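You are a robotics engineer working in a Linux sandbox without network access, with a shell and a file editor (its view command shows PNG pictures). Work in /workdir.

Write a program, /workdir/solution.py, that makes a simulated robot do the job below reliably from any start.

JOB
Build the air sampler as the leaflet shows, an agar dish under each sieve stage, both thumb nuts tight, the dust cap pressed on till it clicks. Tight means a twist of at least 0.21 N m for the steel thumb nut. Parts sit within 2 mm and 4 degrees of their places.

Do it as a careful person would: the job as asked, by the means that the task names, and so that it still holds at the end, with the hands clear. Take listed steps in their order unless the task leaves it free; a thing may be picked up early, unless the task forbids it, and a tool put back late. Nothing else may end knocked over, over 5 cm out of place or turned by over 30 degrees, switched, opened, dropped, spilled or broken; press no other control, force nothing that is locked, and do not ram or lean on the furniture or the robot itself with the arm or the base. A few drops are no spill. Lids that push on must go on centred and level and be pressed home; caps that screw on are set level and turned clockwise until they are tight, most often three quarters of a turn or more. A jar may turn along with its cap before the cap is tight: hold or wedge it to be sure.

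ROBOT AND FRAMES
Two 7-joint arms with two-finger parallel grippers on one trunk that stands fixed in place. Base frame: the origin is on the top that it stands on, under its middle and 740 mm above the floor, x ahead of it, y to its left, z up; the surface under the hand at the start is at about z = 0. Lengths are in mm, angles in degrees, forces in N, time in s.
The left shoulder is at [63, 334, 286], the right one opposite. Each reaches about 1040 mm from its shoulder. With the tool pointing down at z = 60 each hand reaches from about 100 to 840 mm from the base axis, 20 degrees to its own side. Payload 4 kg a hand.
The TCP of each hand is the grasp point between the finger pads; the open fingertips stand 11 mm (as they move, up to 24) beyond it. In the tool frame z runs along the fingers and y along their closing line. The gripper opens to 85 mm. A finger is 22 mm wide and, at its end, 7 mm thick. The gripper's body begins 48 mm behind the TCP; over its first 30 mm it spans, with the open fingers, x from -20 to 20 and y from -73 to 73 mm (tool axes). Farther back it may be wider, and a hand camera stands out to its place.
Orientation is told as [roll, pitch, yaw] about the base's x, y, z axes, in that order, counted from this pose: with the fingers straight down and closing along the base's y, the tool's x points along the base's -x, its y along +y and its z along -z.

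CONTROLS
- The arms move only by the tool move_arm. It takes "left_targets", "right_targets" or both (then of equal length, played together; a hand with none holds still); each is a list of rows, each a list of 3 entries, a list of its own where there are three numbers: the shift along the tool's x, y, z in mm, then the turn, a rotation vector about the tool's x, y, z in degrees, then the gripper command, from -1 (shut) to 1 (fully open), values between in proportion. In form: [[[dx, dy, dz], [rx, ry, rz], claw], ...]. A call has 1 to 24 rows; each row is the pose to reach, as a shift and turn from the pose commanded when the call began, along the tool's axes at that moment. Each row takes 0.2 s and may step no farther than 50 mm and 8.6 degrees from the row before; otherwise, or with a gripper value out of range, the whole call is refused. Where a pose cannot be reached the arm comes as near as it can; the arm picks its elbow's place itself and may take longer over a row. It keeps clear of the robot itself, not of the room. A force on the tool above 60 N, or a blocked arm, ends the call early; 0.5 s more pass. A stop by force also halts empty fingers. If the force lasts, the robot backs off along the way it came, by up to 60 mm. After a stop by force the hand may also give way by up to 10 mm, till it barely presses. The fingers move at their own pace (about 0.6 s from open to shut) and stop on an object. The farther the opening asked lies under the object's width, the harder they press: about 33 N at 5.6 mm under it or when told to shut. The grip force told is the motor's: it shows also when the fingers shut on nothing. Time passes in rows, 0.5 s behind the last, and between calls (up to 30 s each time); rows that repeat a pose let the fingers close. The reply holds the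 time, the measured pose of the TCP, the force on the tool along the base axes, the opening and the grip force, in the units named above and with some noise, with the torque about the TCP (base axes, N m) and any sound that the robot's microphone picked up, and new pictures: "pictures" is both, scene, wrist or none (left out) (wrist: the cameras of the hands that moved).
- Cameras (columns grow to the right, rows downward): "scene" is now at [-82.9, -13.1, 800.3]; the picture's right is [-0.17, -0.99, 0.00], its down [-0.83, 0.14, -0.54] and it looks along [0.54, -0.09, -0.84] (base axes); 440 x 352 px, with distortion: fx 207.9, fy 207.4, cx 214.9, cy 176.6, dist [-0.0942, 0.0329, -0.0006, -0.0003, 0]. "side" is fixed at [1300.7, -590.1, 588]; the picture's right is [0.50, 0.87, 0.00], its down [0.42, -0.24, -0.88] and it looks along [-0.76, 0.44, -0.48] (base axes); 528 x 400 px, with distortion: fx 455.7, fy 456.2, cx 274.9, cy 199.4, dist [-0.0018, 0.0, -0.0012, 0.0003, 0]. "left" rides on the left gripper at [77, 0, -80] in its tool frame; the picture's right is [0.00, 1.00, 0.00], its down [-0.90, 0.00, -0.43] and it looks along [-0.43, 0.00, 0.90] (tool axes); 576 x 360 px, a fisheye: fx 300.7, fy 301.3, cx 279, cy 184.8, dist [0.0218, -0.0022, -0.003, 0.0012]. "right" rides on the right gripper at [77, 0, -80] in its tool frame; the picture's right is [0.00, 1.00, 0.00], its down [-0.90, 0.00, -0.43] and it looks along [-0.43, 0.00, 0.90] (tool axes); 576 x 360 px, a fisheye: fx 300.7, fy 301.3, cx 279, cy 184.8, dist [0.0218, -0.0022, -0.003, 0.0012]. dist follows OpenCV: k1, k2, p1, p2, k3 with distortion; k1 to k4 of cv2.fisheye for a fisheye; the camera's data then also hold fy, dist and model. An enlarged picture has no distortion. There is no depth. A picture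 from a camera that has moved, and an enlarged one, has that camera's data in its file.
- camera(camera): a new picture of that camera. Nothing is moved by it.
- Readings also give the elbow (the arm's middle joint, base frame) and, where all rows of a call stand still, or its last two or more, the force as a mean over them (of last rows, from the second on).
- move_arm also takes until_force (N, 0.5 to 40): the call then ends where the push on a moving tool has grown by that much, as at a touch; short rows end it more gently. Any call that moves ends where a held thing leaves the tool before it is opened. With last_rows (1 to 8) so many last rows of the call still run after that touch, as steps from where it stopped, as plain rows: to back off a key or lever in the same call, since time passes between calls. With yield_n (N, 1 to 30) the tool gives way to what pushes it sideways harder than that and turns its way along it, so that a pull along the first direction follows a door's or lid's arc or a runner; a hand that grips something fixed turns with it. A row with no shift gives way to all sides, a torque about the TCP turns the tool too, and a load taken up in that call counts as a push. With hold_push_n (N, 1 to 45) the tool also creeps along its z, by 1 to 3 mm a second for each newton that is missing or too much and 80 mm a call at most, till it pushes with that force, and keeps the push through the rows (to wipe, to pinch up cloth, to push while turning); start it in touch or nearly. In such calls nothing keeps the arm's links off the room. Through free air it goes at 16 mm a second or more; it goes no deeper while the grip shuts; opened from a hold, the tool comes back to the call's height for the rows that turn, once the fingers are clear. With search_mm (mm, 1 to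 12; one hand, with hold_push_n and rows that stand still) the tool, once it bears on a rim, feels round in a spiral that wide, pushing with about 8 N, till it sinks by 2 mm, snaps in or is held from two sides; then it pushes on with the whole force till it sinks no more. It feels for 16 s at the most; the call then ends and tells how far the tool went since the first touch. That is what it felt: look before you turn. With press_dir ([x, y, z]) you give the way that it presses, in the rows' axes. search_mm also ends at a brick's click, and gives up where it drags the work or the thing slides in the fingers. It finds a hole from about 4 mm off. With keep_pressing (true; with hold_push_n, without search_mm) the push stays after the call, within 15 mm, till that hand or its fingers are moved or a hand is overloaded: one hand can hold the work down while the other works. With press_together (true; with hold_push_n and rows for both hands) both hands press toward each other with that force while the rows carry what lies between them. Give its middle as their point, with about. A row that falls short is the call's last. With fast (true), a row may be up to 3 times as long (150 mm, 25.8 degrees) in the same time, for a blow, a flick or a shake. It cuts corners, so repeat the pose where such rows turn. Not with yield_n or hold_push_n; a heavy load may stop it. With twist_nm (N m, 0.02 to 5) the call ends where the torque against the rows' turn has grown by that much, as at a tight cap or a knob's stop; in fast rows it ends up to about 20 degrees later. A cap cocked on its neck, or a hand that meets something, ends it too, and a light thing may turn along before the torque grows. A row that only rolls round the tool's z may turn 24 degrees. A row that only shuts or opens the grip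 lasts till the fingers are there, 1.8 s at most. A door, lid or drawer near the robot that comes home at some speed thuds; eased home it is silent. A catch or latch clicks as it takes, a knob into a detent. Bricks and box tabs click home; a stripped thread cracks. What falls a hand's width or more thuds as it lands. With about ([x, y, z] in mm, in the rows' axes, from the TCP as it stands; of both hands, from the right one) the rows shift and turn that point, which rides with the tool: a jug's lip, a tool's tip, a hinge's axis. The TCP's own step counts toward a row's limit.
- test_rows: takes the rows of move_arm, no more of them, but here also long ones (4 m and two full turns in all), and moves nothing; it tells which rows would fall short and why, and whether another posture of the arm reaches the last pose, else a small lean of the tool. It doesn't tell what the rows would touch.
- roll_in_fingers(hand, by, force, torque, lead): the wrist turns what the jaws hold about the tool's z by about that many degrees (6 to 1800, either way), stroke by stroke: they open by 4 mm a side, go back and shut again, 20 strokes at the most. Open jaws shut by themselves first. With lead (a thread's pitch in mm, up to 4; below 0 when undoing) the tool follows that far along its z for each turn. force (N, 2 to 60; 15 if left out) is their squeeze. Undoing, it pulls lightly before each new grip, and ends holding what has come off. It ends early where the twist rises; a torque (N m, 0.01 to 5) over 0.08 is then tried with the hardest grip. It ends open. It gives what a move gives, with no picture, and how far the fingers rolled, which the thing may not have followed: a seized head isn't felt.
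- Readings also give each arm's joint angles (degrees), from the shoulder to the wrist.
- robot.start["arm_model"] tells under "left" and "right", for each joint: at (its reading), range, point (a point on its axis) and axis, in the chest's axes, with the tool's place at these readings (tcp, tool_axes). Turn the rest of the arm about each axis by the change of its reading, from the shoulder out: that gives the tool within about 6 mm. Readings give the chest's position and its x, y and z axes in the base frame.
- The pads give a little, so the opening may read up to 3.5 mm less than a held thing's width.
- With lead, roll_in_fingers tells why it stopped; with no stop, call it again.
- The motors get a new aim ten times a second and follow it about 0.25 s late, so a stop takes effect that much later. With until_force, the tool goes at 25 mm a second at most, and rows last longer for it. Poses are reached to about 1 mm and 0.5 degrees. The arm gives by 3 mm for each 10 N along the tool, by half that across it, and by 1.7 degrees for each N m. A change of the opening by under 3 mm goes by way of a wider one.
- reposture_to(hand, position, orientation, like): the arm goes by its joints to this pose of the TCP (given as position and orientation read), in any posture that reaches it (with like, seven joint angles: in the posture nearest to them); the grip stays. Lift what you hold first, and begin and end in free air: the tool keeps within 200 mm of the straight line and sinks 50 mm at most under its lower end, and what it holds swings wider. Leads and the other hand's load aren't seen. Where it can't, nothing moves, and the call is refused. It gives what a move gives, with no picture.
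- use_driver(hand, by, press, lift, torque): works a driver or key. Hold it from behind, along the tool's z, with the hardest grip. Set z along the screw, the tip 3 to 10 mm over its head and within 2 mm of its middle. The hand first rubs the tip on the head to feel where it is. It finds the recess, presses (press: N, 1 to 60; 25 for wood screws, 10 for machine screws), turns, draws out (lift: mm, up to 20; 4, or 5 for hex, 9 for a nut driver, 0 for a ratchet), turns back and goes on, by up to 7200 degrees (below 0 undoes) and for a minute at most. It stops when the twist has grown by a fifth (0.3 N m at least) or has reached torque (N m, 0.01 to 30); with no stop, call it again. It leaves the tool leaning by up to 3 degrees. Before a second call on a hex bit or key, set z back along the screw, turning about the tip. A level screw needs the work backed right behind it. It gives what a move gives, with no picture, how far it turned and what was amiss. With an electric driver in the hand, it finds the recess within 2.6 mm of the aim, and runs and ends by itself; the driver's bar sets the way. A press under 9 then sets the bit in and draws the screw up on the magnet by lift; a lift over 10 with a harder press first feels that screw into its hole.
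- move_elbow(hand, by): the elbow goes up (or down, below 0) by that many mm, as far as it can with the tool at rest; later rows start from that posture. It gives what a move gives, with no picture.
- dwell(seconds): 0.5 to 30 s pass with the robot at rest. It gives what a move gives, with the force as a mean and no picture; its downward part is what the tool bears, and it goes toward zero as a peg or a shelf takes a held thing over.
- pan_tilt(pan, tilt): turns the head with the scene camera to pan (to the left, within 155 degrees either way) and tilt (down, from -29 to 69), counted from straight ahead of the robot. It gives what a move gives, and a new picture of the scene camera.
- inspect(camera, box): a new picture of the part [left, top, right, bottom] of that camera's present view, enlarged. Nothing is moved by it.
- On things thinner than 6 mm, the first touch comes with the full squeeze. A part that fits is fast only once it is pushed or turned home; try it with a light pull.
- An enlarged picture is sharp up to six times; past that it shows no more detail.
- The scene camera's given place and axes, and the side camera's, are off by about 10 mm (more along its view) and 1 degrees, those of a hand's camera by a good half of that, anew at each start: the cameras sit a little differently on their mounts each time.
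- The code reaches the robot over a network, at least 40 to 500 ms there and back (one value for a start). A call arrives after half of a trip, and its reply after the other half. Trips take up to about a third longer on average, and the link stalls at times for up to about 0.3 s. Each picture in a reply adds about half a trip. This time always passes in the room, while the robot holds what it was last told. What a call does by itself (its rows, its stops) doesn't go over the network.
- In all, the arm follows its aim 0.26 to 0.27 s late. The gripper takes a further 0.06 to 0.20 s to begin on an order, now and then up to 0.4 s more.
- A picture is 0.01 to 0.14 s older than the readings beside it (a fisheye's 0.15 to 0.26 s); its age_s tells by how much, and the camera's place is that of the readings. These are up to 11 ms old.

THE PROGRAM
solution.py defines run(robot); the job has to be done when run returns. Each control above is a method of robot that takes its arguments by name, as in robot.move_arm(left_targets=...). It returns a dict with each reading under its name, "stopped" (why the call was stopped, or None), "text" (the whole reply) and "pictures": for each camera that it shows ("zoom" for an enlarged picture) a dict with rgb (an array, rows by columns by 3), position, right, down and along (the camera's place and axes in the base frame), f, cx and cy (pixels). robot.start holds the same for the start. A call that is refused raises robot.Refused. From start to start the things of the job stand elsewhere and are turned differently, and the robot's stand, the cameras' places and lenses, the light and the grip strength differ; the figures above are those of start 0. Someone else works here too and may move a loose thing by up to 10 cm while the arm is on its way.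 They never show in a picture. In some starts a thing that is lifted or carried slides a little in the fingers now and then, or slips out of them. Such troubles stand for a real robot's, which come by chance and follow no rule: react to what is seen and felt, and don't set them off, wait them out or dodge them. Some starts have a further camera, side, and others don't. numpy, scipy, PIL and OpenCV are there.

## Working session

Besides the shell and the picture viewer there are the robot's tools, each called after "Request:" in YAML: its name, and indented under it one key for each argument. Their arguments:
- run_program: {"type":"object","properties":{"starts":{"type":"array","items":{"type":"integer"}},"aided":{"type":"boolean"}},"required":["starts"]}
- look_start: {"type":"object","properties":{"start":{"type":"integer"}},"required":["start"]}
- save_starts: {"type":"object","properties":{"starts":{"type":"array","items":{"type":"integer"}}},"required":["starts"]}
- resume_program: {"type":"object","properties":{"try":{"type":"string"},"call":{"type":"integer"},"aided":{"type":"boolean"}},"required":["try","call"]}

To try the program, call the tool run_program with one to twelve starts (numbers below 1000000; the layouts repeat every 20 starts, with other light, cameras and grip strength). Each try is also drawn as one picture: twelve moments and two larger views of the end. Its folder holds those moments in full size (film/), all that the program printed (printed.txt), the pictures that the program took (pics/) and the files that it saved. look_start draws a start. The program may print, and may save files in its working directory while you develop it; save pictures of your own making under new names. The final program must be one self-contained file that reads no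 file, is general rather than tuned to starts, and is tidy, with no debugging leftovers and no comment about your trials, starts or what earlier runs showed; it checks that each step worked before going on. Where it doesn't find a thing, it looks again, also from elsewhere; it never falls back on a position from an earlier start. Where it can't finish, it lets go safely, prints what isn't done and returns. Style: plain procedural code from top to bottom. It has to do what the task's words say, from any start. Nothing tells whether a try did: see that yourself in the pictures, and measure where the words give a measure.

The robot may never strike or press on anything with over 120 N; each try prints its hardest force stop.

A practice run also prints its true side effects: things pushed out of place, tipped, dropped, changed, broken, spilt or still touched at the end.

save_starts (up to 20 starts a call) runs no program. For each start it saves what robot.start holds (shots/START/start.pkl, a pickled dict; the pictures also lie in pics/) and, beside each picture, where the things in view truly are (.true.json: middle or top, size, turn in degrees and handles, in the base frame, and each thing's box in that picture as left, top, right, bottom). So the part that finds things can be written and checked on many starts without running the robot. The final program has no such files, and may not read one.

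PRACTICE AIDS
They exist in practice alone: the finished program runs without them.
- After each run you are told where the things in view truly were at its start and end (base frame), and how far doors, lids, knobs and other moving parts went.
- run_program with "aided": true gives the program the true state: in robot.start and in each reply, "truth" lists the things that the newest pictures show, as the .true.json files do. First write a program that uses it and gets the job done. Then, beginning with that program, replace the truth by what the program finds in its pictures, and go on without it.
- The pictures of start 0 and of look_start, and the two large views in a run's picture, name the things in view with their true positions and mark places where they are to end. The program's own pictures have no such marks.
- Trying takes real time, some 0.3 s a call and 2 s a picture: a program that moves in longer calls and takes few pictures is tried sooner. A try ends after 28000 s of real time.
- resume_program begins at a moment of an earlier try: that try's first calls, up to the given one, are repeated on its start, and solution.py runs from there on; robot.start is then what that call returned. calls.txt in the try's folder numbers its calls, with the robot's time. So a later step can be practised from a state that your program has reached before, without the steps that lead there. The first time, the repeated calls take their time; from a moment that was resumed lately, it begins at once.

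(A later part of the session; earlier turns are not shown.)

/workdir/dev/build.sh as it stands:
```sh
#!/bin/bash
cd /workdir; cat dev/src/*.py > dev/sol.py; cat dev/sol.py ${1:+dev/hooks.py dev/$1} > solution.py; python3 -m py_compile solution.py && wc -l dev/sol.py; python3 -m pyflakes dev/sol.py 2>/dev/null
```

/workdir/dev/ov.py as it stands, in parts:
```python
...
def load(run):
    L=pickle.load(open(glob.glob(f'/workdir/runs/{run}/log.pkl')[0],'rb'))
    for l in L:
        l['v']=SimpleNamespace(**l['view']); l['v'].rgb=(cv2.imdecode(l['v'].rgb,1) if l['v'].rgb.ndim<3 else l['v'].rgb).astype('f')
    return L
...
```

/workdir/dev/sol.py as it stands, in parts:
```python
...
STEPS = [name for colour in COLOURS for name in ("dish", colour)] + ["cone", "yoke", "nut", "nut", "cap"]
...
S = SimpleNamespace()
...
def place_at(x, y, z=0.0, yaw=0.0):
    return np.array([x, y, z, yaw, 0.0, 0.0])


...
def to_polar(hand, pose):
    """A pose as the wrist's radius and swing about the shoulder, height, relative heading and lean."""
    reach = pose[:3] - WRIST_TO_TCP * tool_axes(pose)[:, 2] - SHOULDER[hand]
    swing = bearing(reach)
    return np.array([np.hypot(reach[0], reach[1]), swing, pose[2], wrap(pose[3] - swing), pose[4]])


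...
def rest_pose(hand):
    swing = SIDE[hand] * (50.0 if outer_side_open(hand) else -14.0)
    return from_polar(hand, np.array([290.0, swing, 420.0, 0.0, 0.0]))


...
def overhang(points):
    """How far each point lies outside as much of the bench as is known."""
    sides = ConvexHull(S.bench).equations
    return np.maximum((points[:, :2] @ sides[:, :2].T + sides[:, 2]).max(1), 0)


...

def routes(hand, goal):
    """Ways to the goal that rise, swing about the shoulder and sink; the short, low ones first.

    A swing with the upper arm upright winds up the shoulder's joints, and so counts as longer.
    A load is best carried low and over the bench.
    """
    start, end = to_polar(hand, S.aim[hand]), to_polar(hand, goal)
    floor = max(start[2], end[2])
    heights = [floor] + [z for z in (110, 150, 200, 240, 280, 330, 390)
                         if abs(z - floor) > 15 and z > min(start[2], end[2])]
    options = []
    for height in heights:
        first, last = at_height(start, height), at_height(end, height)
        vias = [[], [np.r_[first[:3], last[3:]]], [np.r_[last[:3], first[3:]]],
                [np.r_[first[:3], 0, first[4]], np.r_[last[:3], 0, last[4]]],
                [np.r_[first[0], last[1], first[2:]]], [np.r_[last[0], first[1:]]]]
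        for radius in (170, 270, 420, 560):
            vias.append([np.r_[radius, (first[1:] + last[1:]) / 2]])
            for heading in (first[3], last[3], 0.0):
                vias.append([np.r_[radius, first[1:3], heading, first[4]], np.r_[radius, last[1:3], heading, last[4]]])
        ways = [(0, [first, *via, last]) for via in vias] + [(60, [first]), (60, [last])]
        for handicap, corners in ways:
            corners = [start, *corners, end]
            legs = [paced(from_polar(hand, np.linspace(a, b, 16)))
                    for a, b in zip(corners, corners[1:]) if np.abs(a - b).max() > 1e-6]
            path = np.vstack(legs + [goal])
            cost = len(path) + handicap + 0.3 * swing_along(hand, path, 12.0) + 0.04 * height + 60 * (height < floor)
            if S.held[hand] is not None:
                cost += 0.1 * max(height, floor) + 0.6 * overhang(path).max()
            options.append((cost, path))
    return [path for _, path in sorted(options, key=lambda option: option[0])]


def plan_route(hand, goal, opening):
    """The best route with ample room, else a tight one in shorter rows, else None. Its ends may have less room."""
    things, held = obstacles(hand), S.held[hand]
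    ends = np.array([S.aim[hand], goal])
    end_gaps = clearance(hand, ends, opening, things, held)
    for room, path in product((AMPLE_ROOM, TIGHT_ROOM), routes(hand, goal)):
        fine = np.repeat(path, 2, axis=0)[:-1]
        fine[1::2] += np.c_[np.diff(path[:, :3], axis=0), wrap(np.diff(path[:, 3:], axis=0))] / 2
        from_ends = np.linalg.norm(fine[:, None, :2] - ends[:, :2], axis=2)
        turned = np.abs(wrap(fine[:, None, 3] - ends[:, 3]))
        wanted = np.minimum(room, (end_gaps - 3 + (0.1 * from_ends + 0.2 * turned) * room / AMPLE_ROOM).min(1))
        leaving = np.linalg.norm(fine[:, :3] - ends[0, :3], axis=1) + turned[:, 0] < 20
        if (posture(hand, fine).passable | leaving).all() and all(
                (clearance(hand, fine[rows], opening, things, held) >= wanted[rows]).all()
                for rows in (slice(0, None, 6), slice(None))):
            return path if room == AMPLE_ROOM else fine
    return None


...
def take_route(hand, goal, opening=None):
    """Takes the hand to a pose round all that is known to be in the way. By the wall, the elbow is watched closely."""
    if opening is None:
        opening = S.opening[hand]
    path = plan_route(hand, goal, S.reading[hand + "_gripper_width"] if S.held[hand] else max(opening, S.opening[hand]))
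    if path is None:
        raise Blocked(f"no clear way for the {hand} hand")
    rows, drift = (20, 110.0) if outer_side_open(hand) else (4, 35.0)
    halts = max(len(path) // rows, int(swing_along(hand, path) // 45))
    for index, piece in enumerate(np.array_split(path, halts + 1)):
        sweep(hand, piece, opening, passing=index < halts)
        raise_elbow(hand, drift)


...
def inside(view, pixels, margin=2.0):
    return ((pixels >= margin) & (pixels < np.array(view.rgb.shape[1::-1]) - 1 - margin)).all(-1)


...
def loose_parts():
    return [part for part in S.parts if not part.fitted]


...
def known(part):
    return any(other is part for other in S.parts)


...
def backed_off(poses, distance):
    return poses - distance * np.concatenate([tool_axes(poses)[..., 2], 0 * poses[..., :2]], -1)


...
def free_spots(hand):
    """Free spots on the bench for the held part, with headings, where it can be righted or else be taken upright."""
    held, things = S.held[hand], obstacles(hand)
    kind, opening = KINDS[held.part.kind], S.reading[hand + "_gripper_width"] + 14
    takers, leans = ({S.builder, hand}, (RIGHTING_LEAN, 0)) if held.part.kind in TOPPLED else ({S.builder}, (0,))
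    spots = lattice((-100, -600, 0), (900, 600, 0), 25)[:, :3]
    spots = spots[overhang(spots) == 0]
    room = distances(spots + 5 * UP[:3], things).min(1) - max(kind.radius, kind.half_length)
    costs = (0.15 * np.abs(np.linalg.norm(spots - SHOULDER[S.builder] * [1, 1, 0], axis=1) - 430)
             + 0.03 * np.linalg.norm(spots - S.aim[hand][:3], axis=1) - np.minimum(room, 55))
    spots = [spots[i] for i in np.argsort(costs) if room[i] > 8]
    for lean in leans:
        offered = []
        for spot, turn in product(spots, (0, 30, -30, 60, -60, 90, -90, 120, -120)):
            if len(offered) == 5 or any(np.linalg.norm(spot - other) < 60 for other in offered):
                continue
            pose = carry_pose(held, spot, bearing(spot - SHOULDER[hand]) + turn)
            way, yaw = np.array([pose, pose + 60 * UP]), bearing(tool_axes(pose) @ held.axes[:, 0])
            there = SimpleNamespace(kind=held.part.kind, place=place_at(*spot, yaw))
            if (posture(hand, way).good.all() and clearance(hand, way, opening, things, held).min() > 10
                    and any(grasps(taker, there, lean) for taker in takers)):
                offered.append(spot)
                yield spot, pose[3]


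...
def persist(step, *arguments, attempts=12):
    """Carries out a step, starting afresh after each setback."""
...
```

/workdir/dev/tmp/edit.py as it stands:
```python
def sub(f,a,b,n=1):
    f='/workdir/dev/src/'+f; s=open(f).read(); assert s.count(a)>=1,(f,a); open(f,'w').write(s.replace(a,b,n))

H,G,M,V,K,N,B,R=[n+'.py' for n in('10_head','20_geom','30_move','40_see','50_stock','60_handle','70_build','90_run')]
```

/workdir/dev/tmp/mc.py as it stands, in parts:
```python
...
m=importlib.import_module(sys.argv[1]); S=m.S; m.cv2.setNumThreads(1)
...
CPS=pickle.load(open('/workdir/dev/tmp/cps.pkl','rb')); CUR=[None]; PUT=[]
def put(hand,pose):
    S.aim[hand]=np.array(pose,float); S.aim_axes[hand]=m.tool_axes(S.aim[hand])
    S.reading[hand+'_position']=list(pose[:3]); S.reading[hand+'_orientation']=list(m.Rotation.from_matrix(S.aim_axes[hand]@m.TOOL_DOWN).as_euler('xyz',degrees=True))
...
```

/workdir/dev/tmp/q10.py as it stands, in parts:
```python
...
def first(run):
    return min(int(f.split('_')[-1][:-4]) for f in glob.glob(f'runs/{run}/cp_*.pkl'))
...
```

```bash
cd /workdir/dev/tmp && cat > e51.py <<'E'
from edit import *
sub(M,'''    """How far each point lies outside as much of the bench as is known."""
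    sides = ConvexHull(S.bench).equations
    return np.maximum((points[:, :2] @ sides[:, :2].T + sides[:, 2]).max(1), 0)
''','''    """How far each point lies outside as much of the bench as is known; below 0, how far inside."""
    sides = ConvexHull(S.bench).equations
    return (points[:, :2] @ sides[:, :2].T + sides[:, 2]).max(1)
''')
sub(M,"0.6 * overhang(path).max()","0.6 * overhang(path).max(initial=0.0)")
sub(M,'''def routes(hand, goal):
    """Ways to the goal that rise, swing about the shoulder and sink; the short, low ones first.
''','''def routes(hand, goal, retreat):
    """Ways to the goal that retreat along the fingers, rise, swing about the shoulder and sink; short, low ones first.
''')
sub(M,'''    start, end = to_polar(hand, S.aim[hand]), to_polar(hand, goal)
    floor''','''    here, start, end = (to_polar(hand, pose) for pose in (S.aim[hand], backed_off(S.aim[hand], retreat), goal))
    floor''')
sub(M,"corners = [start, *corners, end]","corners = [here, start, *corners, end]")
sub(M,"def plan_route(hand, goal, opening):","def plan_route(hand, goal, opening, retreat=0.0):")
sub(M,"routes(hand, goal)):","routes(hand, goal, retreat)):")
sub(M,'''    path = plan_route(hand, goal, S.reading[hand + "_gripper_width"] if S.held[hand] else max(opening, S.opening[hand]))
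''','''    widest = S.reading[hand + "_gripper_width"] if S.held[hand] else max(opening, S.opening[hand])
    path = plan_route(hand, goal, widest)
    if path is None and S.held[hand]:
        path = plan_route(hand, goal, widest, retreat=60.0)
''')
sub(N,"spots = spots[overhang(spots) == 0]","spots = spots[overhang(spots) <= 0]")
sub(N,'''             + 0.03 * np.linalg.norm(spots - S.aim[hand][:3], axis=1) - np.minimum(room, 55))
''','''             + 0.03 * np.linalg.norm(spots - S.aim[hand][:3], axis=1) - np.minimum(room, 55)
             + 0.2 * np.maximum(overhang(spots), -100))
''')
E
python3 e51.py; cd /workdir; cat dev/src/*.py > dev/sol.py; python3 -m pyflakes dev/sol.py; awk 'length>120' dev/sol.py
cat > dev/tmp/w3.py <<'E'
import sys; sys.argv=['x',sys.argv[1],sys.argv[2]]
from mc import *
import mc
def fixed(L,step,xy=None):
    d,_=pickle.load(open(CPS[L][step],'rb')); vars(S).update(d); S.failed_grasps=[]; S.fallen=[]; S.robot=m.SimpleNamespace(Refused=ZeroDivisionError); PUT.clear()
    S.rests={h:5 for h in m.HANDS}
    for h in m.HANDS: put(h,m.rest_pose(h)); S.opening[h]=85
    name=m.STEPS[step]; c=[p for p in m.loose_parts() if p.name==name]
    if not c: return
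    part=CUR[0]=min(c,key=lambda p:np.linalg.norm(p.place[:2]-S.base[:2]))
    if xy: part.place=m.place_at(*xy)
    at=part.place[:2].copy(); buf=io.StringIO(); ok=True; t=time.time()
    with contextlib.redirect_stdout(buf):
        try: m.persist(m.fetch_and_fit,name,attempts=6)
        except m.Hopeless: ok=False
    if PUT or buf.getvalue(): print('L',L,'base',S.base[:2],name,at,'OK' if ok else 'FAIL',round(time.time()-t),PUT,dict(collections.Counter(buf.getvalue().splitlines())) or '',flush=True)
if sys.argv[2]=='one': fixed(13,7,(163,-331))
else:
    for L in range(20):
        for s in range(15): fixed(L,s)
E
cd dev/tmp; python3 w3.py sol one; (timeout 400 python3 w3.py clean_3 all > w3_old.txt 2>&1 & timeout 400 python3 w3.py sol all > w3_new.txt 2>&1; wait); paste -d'|' <(cut -c1-110 w3_old.txt) <(sed 's/.*\(OK\|FAIL\)/\1/' w3_new.txt | cut -c1-100)
```

```text
L 13 base [ 185. -150.] orange [ 163. -331.] OK 6 [[225, 25]] 
L 0 base [ 550. -185.] dish [ 818. -156.] OK 1 [[400, -75]] |OK 1 [[400, -75]] 
L 0 base [ 550. -185.] yellow [ 235. -317.] OK 1 [[400, -75]] |OK 1 [[400, -75]] 
L 0 base [ 550. -185.] orange [ 115. -168.] OK 1 [[400, -75]] |OK 1 [[400, -75]] 
L 0 base [ 550. -185.] dish [933. -51.] OK 1 [[425, -50]] |OK 1 [[425, -50]] 
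L 0 base [ 550. -185.] yoke [811.  43.] OK 1 [[500, -350]] |OK 1 [[325, -150]] 
L 0 base [ 550. -185.] nut [ 848. -315.] OK 1 [[500, -325]] |OK 1 [[400, -75]] 
L 1 base [185.  51.] green [ 56. 211.] OK 2 [[25, 150]] |OK 3 [[25, 150]] 
L 1 base [185.  51.] dish [227. 382.] OK 1 [[325, 0]] |OK 1 [[325, 0]] 
L 1 base [185.  51.] yellow [ 237. -328.] OK 1 [[350, -25]] |OK 1 [[325, -25]] 
L 1 base [185.  51.] dish [365. 402.] OK 1 [[325, 0]] |OK 1 [[325, 0]] 
L 1 base [185.  51.] dish [208. 480.] OK 1 [[325, 0]] |OK 1 [[325, 0]] 
L 1 base [185.  51.] red [ 157. -238.] OK 2 [[350, -25]] |OK 2 [[325, -25]] 
L 1 base [185.  51.] cone [299. 373.] OK 1 [[350, 0]] |OK 1 [[325, -25]] 
L 1 base [185.  51.] yoke [128. -87.] OK 1 [[350, -125]] |OK 1 [[275, -175]] 
L 2 base [ 549. -186.] yellow [ 176. -348.] OK 1 [[475, -350]] |OK 1 [[375, -50]] 
L 2 base [ 549. -186.] dish [ 844. -360.] OK 1 [[500, -325]] |OK 1 [[400, -75]] 
L 2 base [ 549. -186.] orange [ 174. -112.] OK 1 [[325, 0]] |OK 1 [[375, -50]] 
L 2 base [ 549. -186.] dish [ 990. -328.] OK 1 [[500, -325]] |OK 1 [[400, -75]] 
L 2 base [ 549. -186.] yoke [866.   5.] OK 1 [[350, -50]] |OK 1 [[350, -50]] 
L 2 base [ 549. -186.] nut [ 789. -255.] OK 1 [[500, -325]] |OK 1 [[400, -75]] 
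L 3 base [ 450. -184.] blue [ 201. -339.] OK 1 [[475, -350]] |OK 1 [[475, -325]] 
L 3 base [ 450. -184.] green [ 163. -214.] OK 1 [[475, -350]] |OK 1 [[475, -325]] 
L 3 base [ 450. -184.] yoke [ 885. -323.] OK 0 [[500, -350]] |OK 1 [[500, -350]] 
L 3 base [ 450. -184.] nut [ 439. -116.] OK 3 [[400, -50]] |OK 3 [[400, -50]] 
L 4 base [ 550. -185.] blue [ 258. -186.] OK 1 [[375, -50]] |OK 1 [[375, -50]] 
L 4 base [ 550. -185.] dish [ 737. -102.] OK 1 [[400, -50]] |OK 1 [[400, -50]] 
L 4 base [ 550. -185.] green [ 131. -176.] OK 1 [[375, -50]] |OK 1 [[375, -50]] 
L 4 base [ 550. -185.] dish [ 836. -145.] OK 1 [[500, -325]] |OK 1 [[400, -75]] 
L 4 base [ 550. -185.] dish [ 868. -298.] OK 1 [[500, -325]] |OK 1 [[400, -75]] 
L 4 base [ 550. -185.] cone [ 905. -142.] OK 1 [[500, -325]] |OK 1 [[400, -75]] 
L 4 base [ 550. -185.] nut [792. -33.] OK 1 [[400, -75]] |OK 1 [[400, -75]] 
L 4 base [ 550. -185.] cap [694.  88.] OK 1 [[400, -75]] |OK 1 [[400, -75]] 
L 5 base [ 351. -185.] dish [ 281. -259.] OK 2 [[550, -125]] |OK 2 [[500, -225]] 
L 5 base [ 351. -185.] blue [ 91. -92.] OK 1 [[550, -125]] |OK 2 [[500, -225]] 
L 5 base [ 351. -185.] green [ 204. -158.] OK 1 [[550, -125]] |OK 1 [[400, -75]] 
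L 5 base [ 351. -185.] orange [ 151. -258.] OK 2 [[500, -325]] |OK 2 [[500, -300]] 
L 5 base [ 351. -185.] nut [ 471. -169.] OK 2 [[500, -300]] |OK 2 [[375, -50]] 
L 6 base [ 449. -184.] yellow [ 142. -173.] OK 1 [[300, 25]] |OK 1 [[325, 0]] 
L 6 base [ 449. -184.] dish [810. -82.] OK 1 [[500, -350]] |OK 1 [[400, -50]] 
L 6 base [ 449. -184.] orange [ 300. -359.] OK 1 [[475, -375]] |OK 1 [[375, -50]] 
L 6 base [ 449. -184.] dish [ 835. -239.] OK 1 [[500, -350]] |OK 1 [[400, -50]] 
L 6 base [ 449. -184.] yoke [722.  -3.] OK 1 [[300, 0]] |OK 1 [[325, 0]] 
L 7 base [186.  50.] blue [ 249. -342.] OK 1 [[350, -175]] |OK 1 [[350, -175]] 
L 7 base [186.  50.] orange [  84. -136.] OK 1 [[325, 0]] |OK 1 [[325, 0]] 
L 7 base [186.  50.] dish [143. 517.] OK 1 [[325, 0]] |OK 1 [[325, 0]] 
L 7 base [186.  50.] red [ 158. -233.] OK 2 [[325, 0]] |OK 2 [[325, 0]] 
L 7 base [186.  50.] cone [365. 414.] OK 1 [[325, 0]] |OK 1 [[325, 0]] 
L 7 base [186.  50.] nut [282. 438.] OK 1 [[325, 0]] |OK 4 [[325, 0]] 
L 8 base [ 450. -185.] blue [ 232. -370.] OK 1 [[300, 25]] |OK 1 [[300, 0]] 
L 8 base [ 450. -185.] yellow [ 230. -256.] OK 1 [[300, 25]] |OK 1 [[300, 0]] 
L 8 base [ 450. -185.] dish [ 789. -339.] OK 1 [[475, -350]] |OK 1 [[325, 0]] 
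L 8 base [ 450. -185.] nut [ 776. -277.] OK 1 [[500, -325]] |OK 1 [[400, -50]] 
L 8 base [ 450. -185.] nut [ 889. -109.] OK 1 [[500, -325]] |OK 1 [[400, -50]] 
L 9 base [ 550. -185.] dish [ 666. -162.] OK 5 [[400, -75]] |OK 4 [[400, -75]] 
L 9 base [ 550. -185.] blue [  87. -197.] OK 1 [[300, 25]] |OK 1 [[400, -75]] 
L 9 base [ 550. -185.] dish [ 915. -324.] OK 1 [[400, -75]] |OK 1 [[400, -75]] 
L 9 base [ 550. -185.] red [ 224. -246.] OK 1 [[400, -75]] |OK 1 [[400, -75]] 
L 9 base [ 550. -185.] yoke [ 910. -197.] OK 1 [[325, -50]] |OK 1 [[325, -75]] 
L 9 base [ 550. -185.] nut [ 502. -254.] OK 2 [[500, -325]] |OK 2 [[400, -75]] 
L 9 base [ 550. -185.] nut [ 771. -355.] OK 1 [[500, -325]] |OK 1 [[400, -75]] 
L 9 base [ 550. -185.] cap [735. -43.] OK 1 [[400, -75]] |OK 1 [[400, -75]] 
L 10 base [ 451. -186.] blue [ 244. -365.] OK 1 [[325, 0]] |OK 1 [[350, -50]] 
L 10 base [ 451. -186.] yellow [ 126. -211.] OK 1 [[325, 0]] |OK 1 [[350, -25]] 
L 10 base [ 451. -186.] dish [841. -85.] OK 1 [[400, -50]] |OK 1 [[400, -50]] 
L 10 base [ 451. -186.] orange [ 288. -261.] OK 1 [[375, -50]] |OK 1 [[375, -50]] 
L 10 base [ 451. -186.] dish [ 851. -303.] OK 1 [[400, -50]] |OK 1 [[400, -50]] 
L 10 base [ 451. -186.] cap [ 572. -144.] OK 2 [[500, -325]] |OK 2 [[400, -50]] 
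L 11 base [ 499. -185.] green [ 229. -256.] OK 1 [[375, -50]] |OK 1 [[375, -50]] 
L 11 base [ 499. -185.] dish [ 770. -350.] OK 1 [[500, -325]] |OK 1 [[375, -50]] 
L 11 base [ 499. -185.] dish [ 985. -217.] OK 1 [[500, -325]] |OK 1 [[400, -50]] 
L 11 base [ 499. -185.] yoke [830. -94.] OK 1 [[275, -75]] |OK 1 [[275, -75]] 
L 12 base [ 551. -184.] blue [ 269. -249.] OK 1 [[400, -75]] |OK 1 [[400, -75]] 
L 12 base [ 551. -184.] yellow [ 191. -334.] OK 1 [[500, -325]] |OK 1 [[400, -75]] 
L 12 base [ 551. -184.] dish [ 776. -195.] OK 1 [[500, -325]] |OK 1 [[400, -75]] 
L 12 base [ 551. -184.] orange [ 163. -158.] OK 1 [[375, -50]] |OK 1 [[375, -50]] 
L 12 base [ 551. -184.] dish [ 903. -282.] OK 1 [[500, -325]] |OK 1 [[400, -75]] 
L 12 base [ 551. -184.] yoke [809. -30.] OK 1 [[500, -375]] |OK 1 [[300, -100]] 
L 12 base [ 551. -184.] nut [ 556. -107.] OK 2 [[400, -75]] |OK 2 [[400, -75]] 
L 12 base [ 551. -184.] cap [ 999. -296.] OK 1 [[500, -325]] |OK 1 [[500, -300]] 
L 13 base [ 185. -150.] blue [ 319. -345.] OK 2 [[25, -125]] |OK 2 [[25, -125]] 
L 13 base [ 185. -150.] green [ 101. -209.] OK 4 [[50, -125]] |OK 4 [[50, -125]] 
L 13 base [ 185. -150.] yellow [ 144. -568.] OK 2 [[225, 25]] |OK 1 [[225, 25]] 
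L 13 base [ 185. -150.] dish [183. 260.] OK 1 [[250, 25]] |OK 2 [[225, 25]] 
L 13 base [ 185. -150.] orange [ 164. -354.] OK 7 [[325, 0]] |OK 6 [[225, 25]] 
L 13 base [ 185. -150.] dish [169. 342.] OK 3 [[250, 25]] |OK 5 [[25, -125]] 
L 13 base [ 185. -150.] red [ 243. -467.] OK 1 [[225, 25]] |OK 1 [[225, 25]] 
L 13 base [ 185. -150.] yoke [ 39. 162.] OK 1 [[175, 100]] |OK 1 [[175, 100]] 
L 14 base [ 550. -186.] green [ 287. -351.] OK 1 [[375, -100]] |OK 1 [[375, -100]] 
L 14 base [ 550. -186.] yellow [ 169. -259.] OK 1 [[375, -100]] |OK 1 [[375, -100]] 
L 14 base [ 550. -186.] dish [823. -83.] OK 1 [[375, -100]] |OK 1 [[375, -100]] 
L 14 base [ 550. -186.] dish [ 892. -159.] OK 1 [[500, -325]] |OK 1 [[375, -100]] 
L 14 base [ 550. -186.] cone [ 757. -169.] OK 1 [[500, -325]] |OK 1 [[375, -100]] 
L 14 base [ 550. -186.] yoke [764.  35.] OK 1 [[375, -350]] |OK 1 [[300, -150]] 
L 14 base [ 550. -186.] nut [ 899. -273.] OK 1 [[500, -325]] |OK 1 [[400, -100]] 
L 15 base [ 450. -185.] blue [ 151. -170.] OK 1 [[200, 25]] |OK 1 [[225, -25]] 
L 15 base [ 450. -185.] yellow [  33. -165.] OK 1 [[350, -25]] |OK 1 [[350, -25]] 
L 15 base [ 450. -185.] red [ 195. -346.] OK 1 [[500, -325]] |OK 1 [[375, -50]] 
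L 15 base [ 450. -185.] nut [ 868. -336.] OK 1 [[500, -325]] |OK 1 [[400, -50]] 
L 16 base [ 551. -185.] blue [ 264. -377.] OK 1 [[400, -75]] |OK 1 [[400, -75]] 
L 16 base [ 551. -185.] green [ 181. -207.] OK 1 [[400, -75]] |OK 1 [[400, -75]] 
L 16 base [ 551. -185.] yellow [ 263. -294.] OK 1 [[400, -75]] |OK 1 [[400, -75]] 
L 16 base [ 551. -185.] dish [ 863. -266.] OK 1 [[500, -325]] |OK 1 [[400, -75]] 
L 16 base [ 551. -185.] dish [ 870. -136.] OK 1 [[500, -325]] |OK 1 [[400, -75]] 
L 16 base [ 551. -185.] yoke [1015. -294.] OK 1 [[500, -350]] |OK 1 [[500, -350]] 
L 16 base [ 551. -185.] nut [ 780. -272.] OK 1 [[500, -325]] |OK 1 [[400, -75]] 
L 16 base [ 551. -185.] cap [795. -77.] OK 1 [[400, -75]] |OK 1 [[400, -75]] 
L 17 base [ 550. -184.] blue [ 205. -292.] OK 1 [[350, -275]] |OK 1 [[325, -75]] 
L 17 base [ 550. -184.] dish [ 786. -246.] OK 1 [[325, -75]] |OK 1 [[325, -75]] 
L 17 base [ 550. -184.] dish [ 846. -127.] OK 1 [[400, -75]] |OK 1 [[400, -75]] 
L 17 base [ 550. -184.] dish [ 846. -127.] OK 1 [[400, -75]] |OK 1 [[400, -75]] 
L 17 base [ 550. -184.] nut [ 661. -152.] OK 6 [[500, -325]] |OK 6 [[400, -75]] 
L 17 base [ 550. -184.] nut [ 756. -124.] OK 1 [[500, -325]] |OK 1 [[400, -75]] 
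L 18 base [184. -51.] blue [ 361. -338.] OK 1 [[350, 50]] |OK 1 [[325, 25]] 
L 18 base [184. -51.] dish [171. 390.] OK 2 [[375, 50]] |OK 2 [[325, 0]] 
L 18 base [184. -51.] yoke [125. 135.] OK 1 [[375, 0]] |OK 1 [[375, 0]] 
L 18 base [184. -51.] nut [  4. 191.] OK 3 [[325, 0]] |OK 3 [[300, -25]] 
L 19 base [ 449. -186.] blue [ 183. -209.] OK 1 [[375, -50]] |OK 1 [[375, -50]] 
L 19 base [ 449. -186.] green [  95. -234.] OK 1 [[350, -25]] |OK 1 [[375, -50]] 
L 19 base [ 449. -186.] dish [733. -52.] OK 1 [[400, -50]] |OK 1 [[400, -50]] 
L 19 base [ 449. -186.] orange [ 216. -379.] OK 1 [[475, -350]] |OK 1 [[375, -50]] 
L 19 base [ 449. -186.] nut [812. -64.] OK 1 [[500, -325]] |OK 1 [[400, -50]] 
L 19 base [ 449. -186.] cap [ 858. -268.] OK 1 [[500, -325]] |OK 1 [[400, -50]] 
python3.13: No module named pyflakes
```

```bash
cd /workdir; dev/build.sh; cp solution.py dev/tmp/clean_4.py; md5sum solution.py; diff dev/tmp/clean_3.py solution.py
```

```text
2118 dev/sol.py
3dad06d4f5a67b9db53cb6327da0bae6  solution.py
502c502
<     """How far each point lies outside as much of the bench as is known."""
---
>     """How far each point lies outside as much of the bench as is known; below 0, how far inside."""
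504c504
<     return np.maximum((points[:, :2] @ sides[:, :2].T + sides[:, 2]).max(1), 0)
---
>     return (points[:, :2] @ sides[:, :2].T + sides[:, 2]).max(1)
513,514c513,514
< def routes(hand, goal):
<     """Ways to the goal that rise, swing about the shoulder and sink; the short, low ones first.
---
> def routes(hand, goal, retreat):
>     """Ways to the goal that retreat along the fingers, rise, swing about the shoulder and sink; short, low ones first.
519c519
<     start, end = to_polar(hand, S.aim[hand]), to_polar(hand, goal)
---
>     here, start, end = (to_polar(hand, pose) for pose in (S.aim[hand], backed_off(S.aim[hand], retreat), goal))
527c527,528
<                 [np.r_[first[:3], 0, first[4]], np.r_[last[:3], 0, last[4]]]]
---
>                 [np.r_[first[:3], 0, first[4]], np.r_[last[:3], 0, last[4]]],
>                 [np.r_[first[0], last[1], first[2:]]], [np.r_[last[0], first[1:]]]]
534c535
<             corners = [start, *corners, end]
---
>             corners = [here, start, *corners, end]
540c541
<                 cost += 0.1 * max(height, floor) + 0.6 * overhang(path).max()
---
>                 cost += 0.1 * max(height, floor) + 0.6 * overhang(path).max(initial=0.0)
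545c546
< def plan_route(hand, goal, opening):
---
> def plan_route(hand, goal, opening, retreat=0.0):
550c551
<     for room, path in product((AMPLE_ROOM, TIGHT_ROOM), routes(hand, goal)):
---
>     for room, path in product((AMPLE_ROOM, TIGHT_ROOM), routes(hand, goal, retreat)):
586c587,590
<     path = plan_route(hand, goal, S.reading[hand + "_gripper_width"] if S.held[hand] else max(opening, S.opening[hand]))
---
>     widest = S.reading[hand + "_gripper_width"] if S.held[hand] else max(opening, S.opening[hand])
>     path = plan_route(hand, goal, widest)
>     if path is None and S.held[hand]:
>         path = plan_route(hand, goal, widest, retreat=60.0)
1686d1689
<     S.failed_grasps.clear()
1744c1747
<     spots = spots[overhang(spots) == 0]
---
>     spots = spots[overhang(spots) <= 0]
1747c1750,1751
<              + 0.03 * np.linalg.norm(spots - S.aim[hand][:3], axis=1) - np.minimum(room, 55))
---
>              + 0.03 * np.linalg.norm(spots - S.aim[hand][:3], axis=1) - np.minimum(room, 55)
>              + 0.2 * np.maximum(overhang(spots), -100))
1771a1776
>         S.failed_grasps.clear()
1899a1905
>     S.failed_grasps.clear()
```

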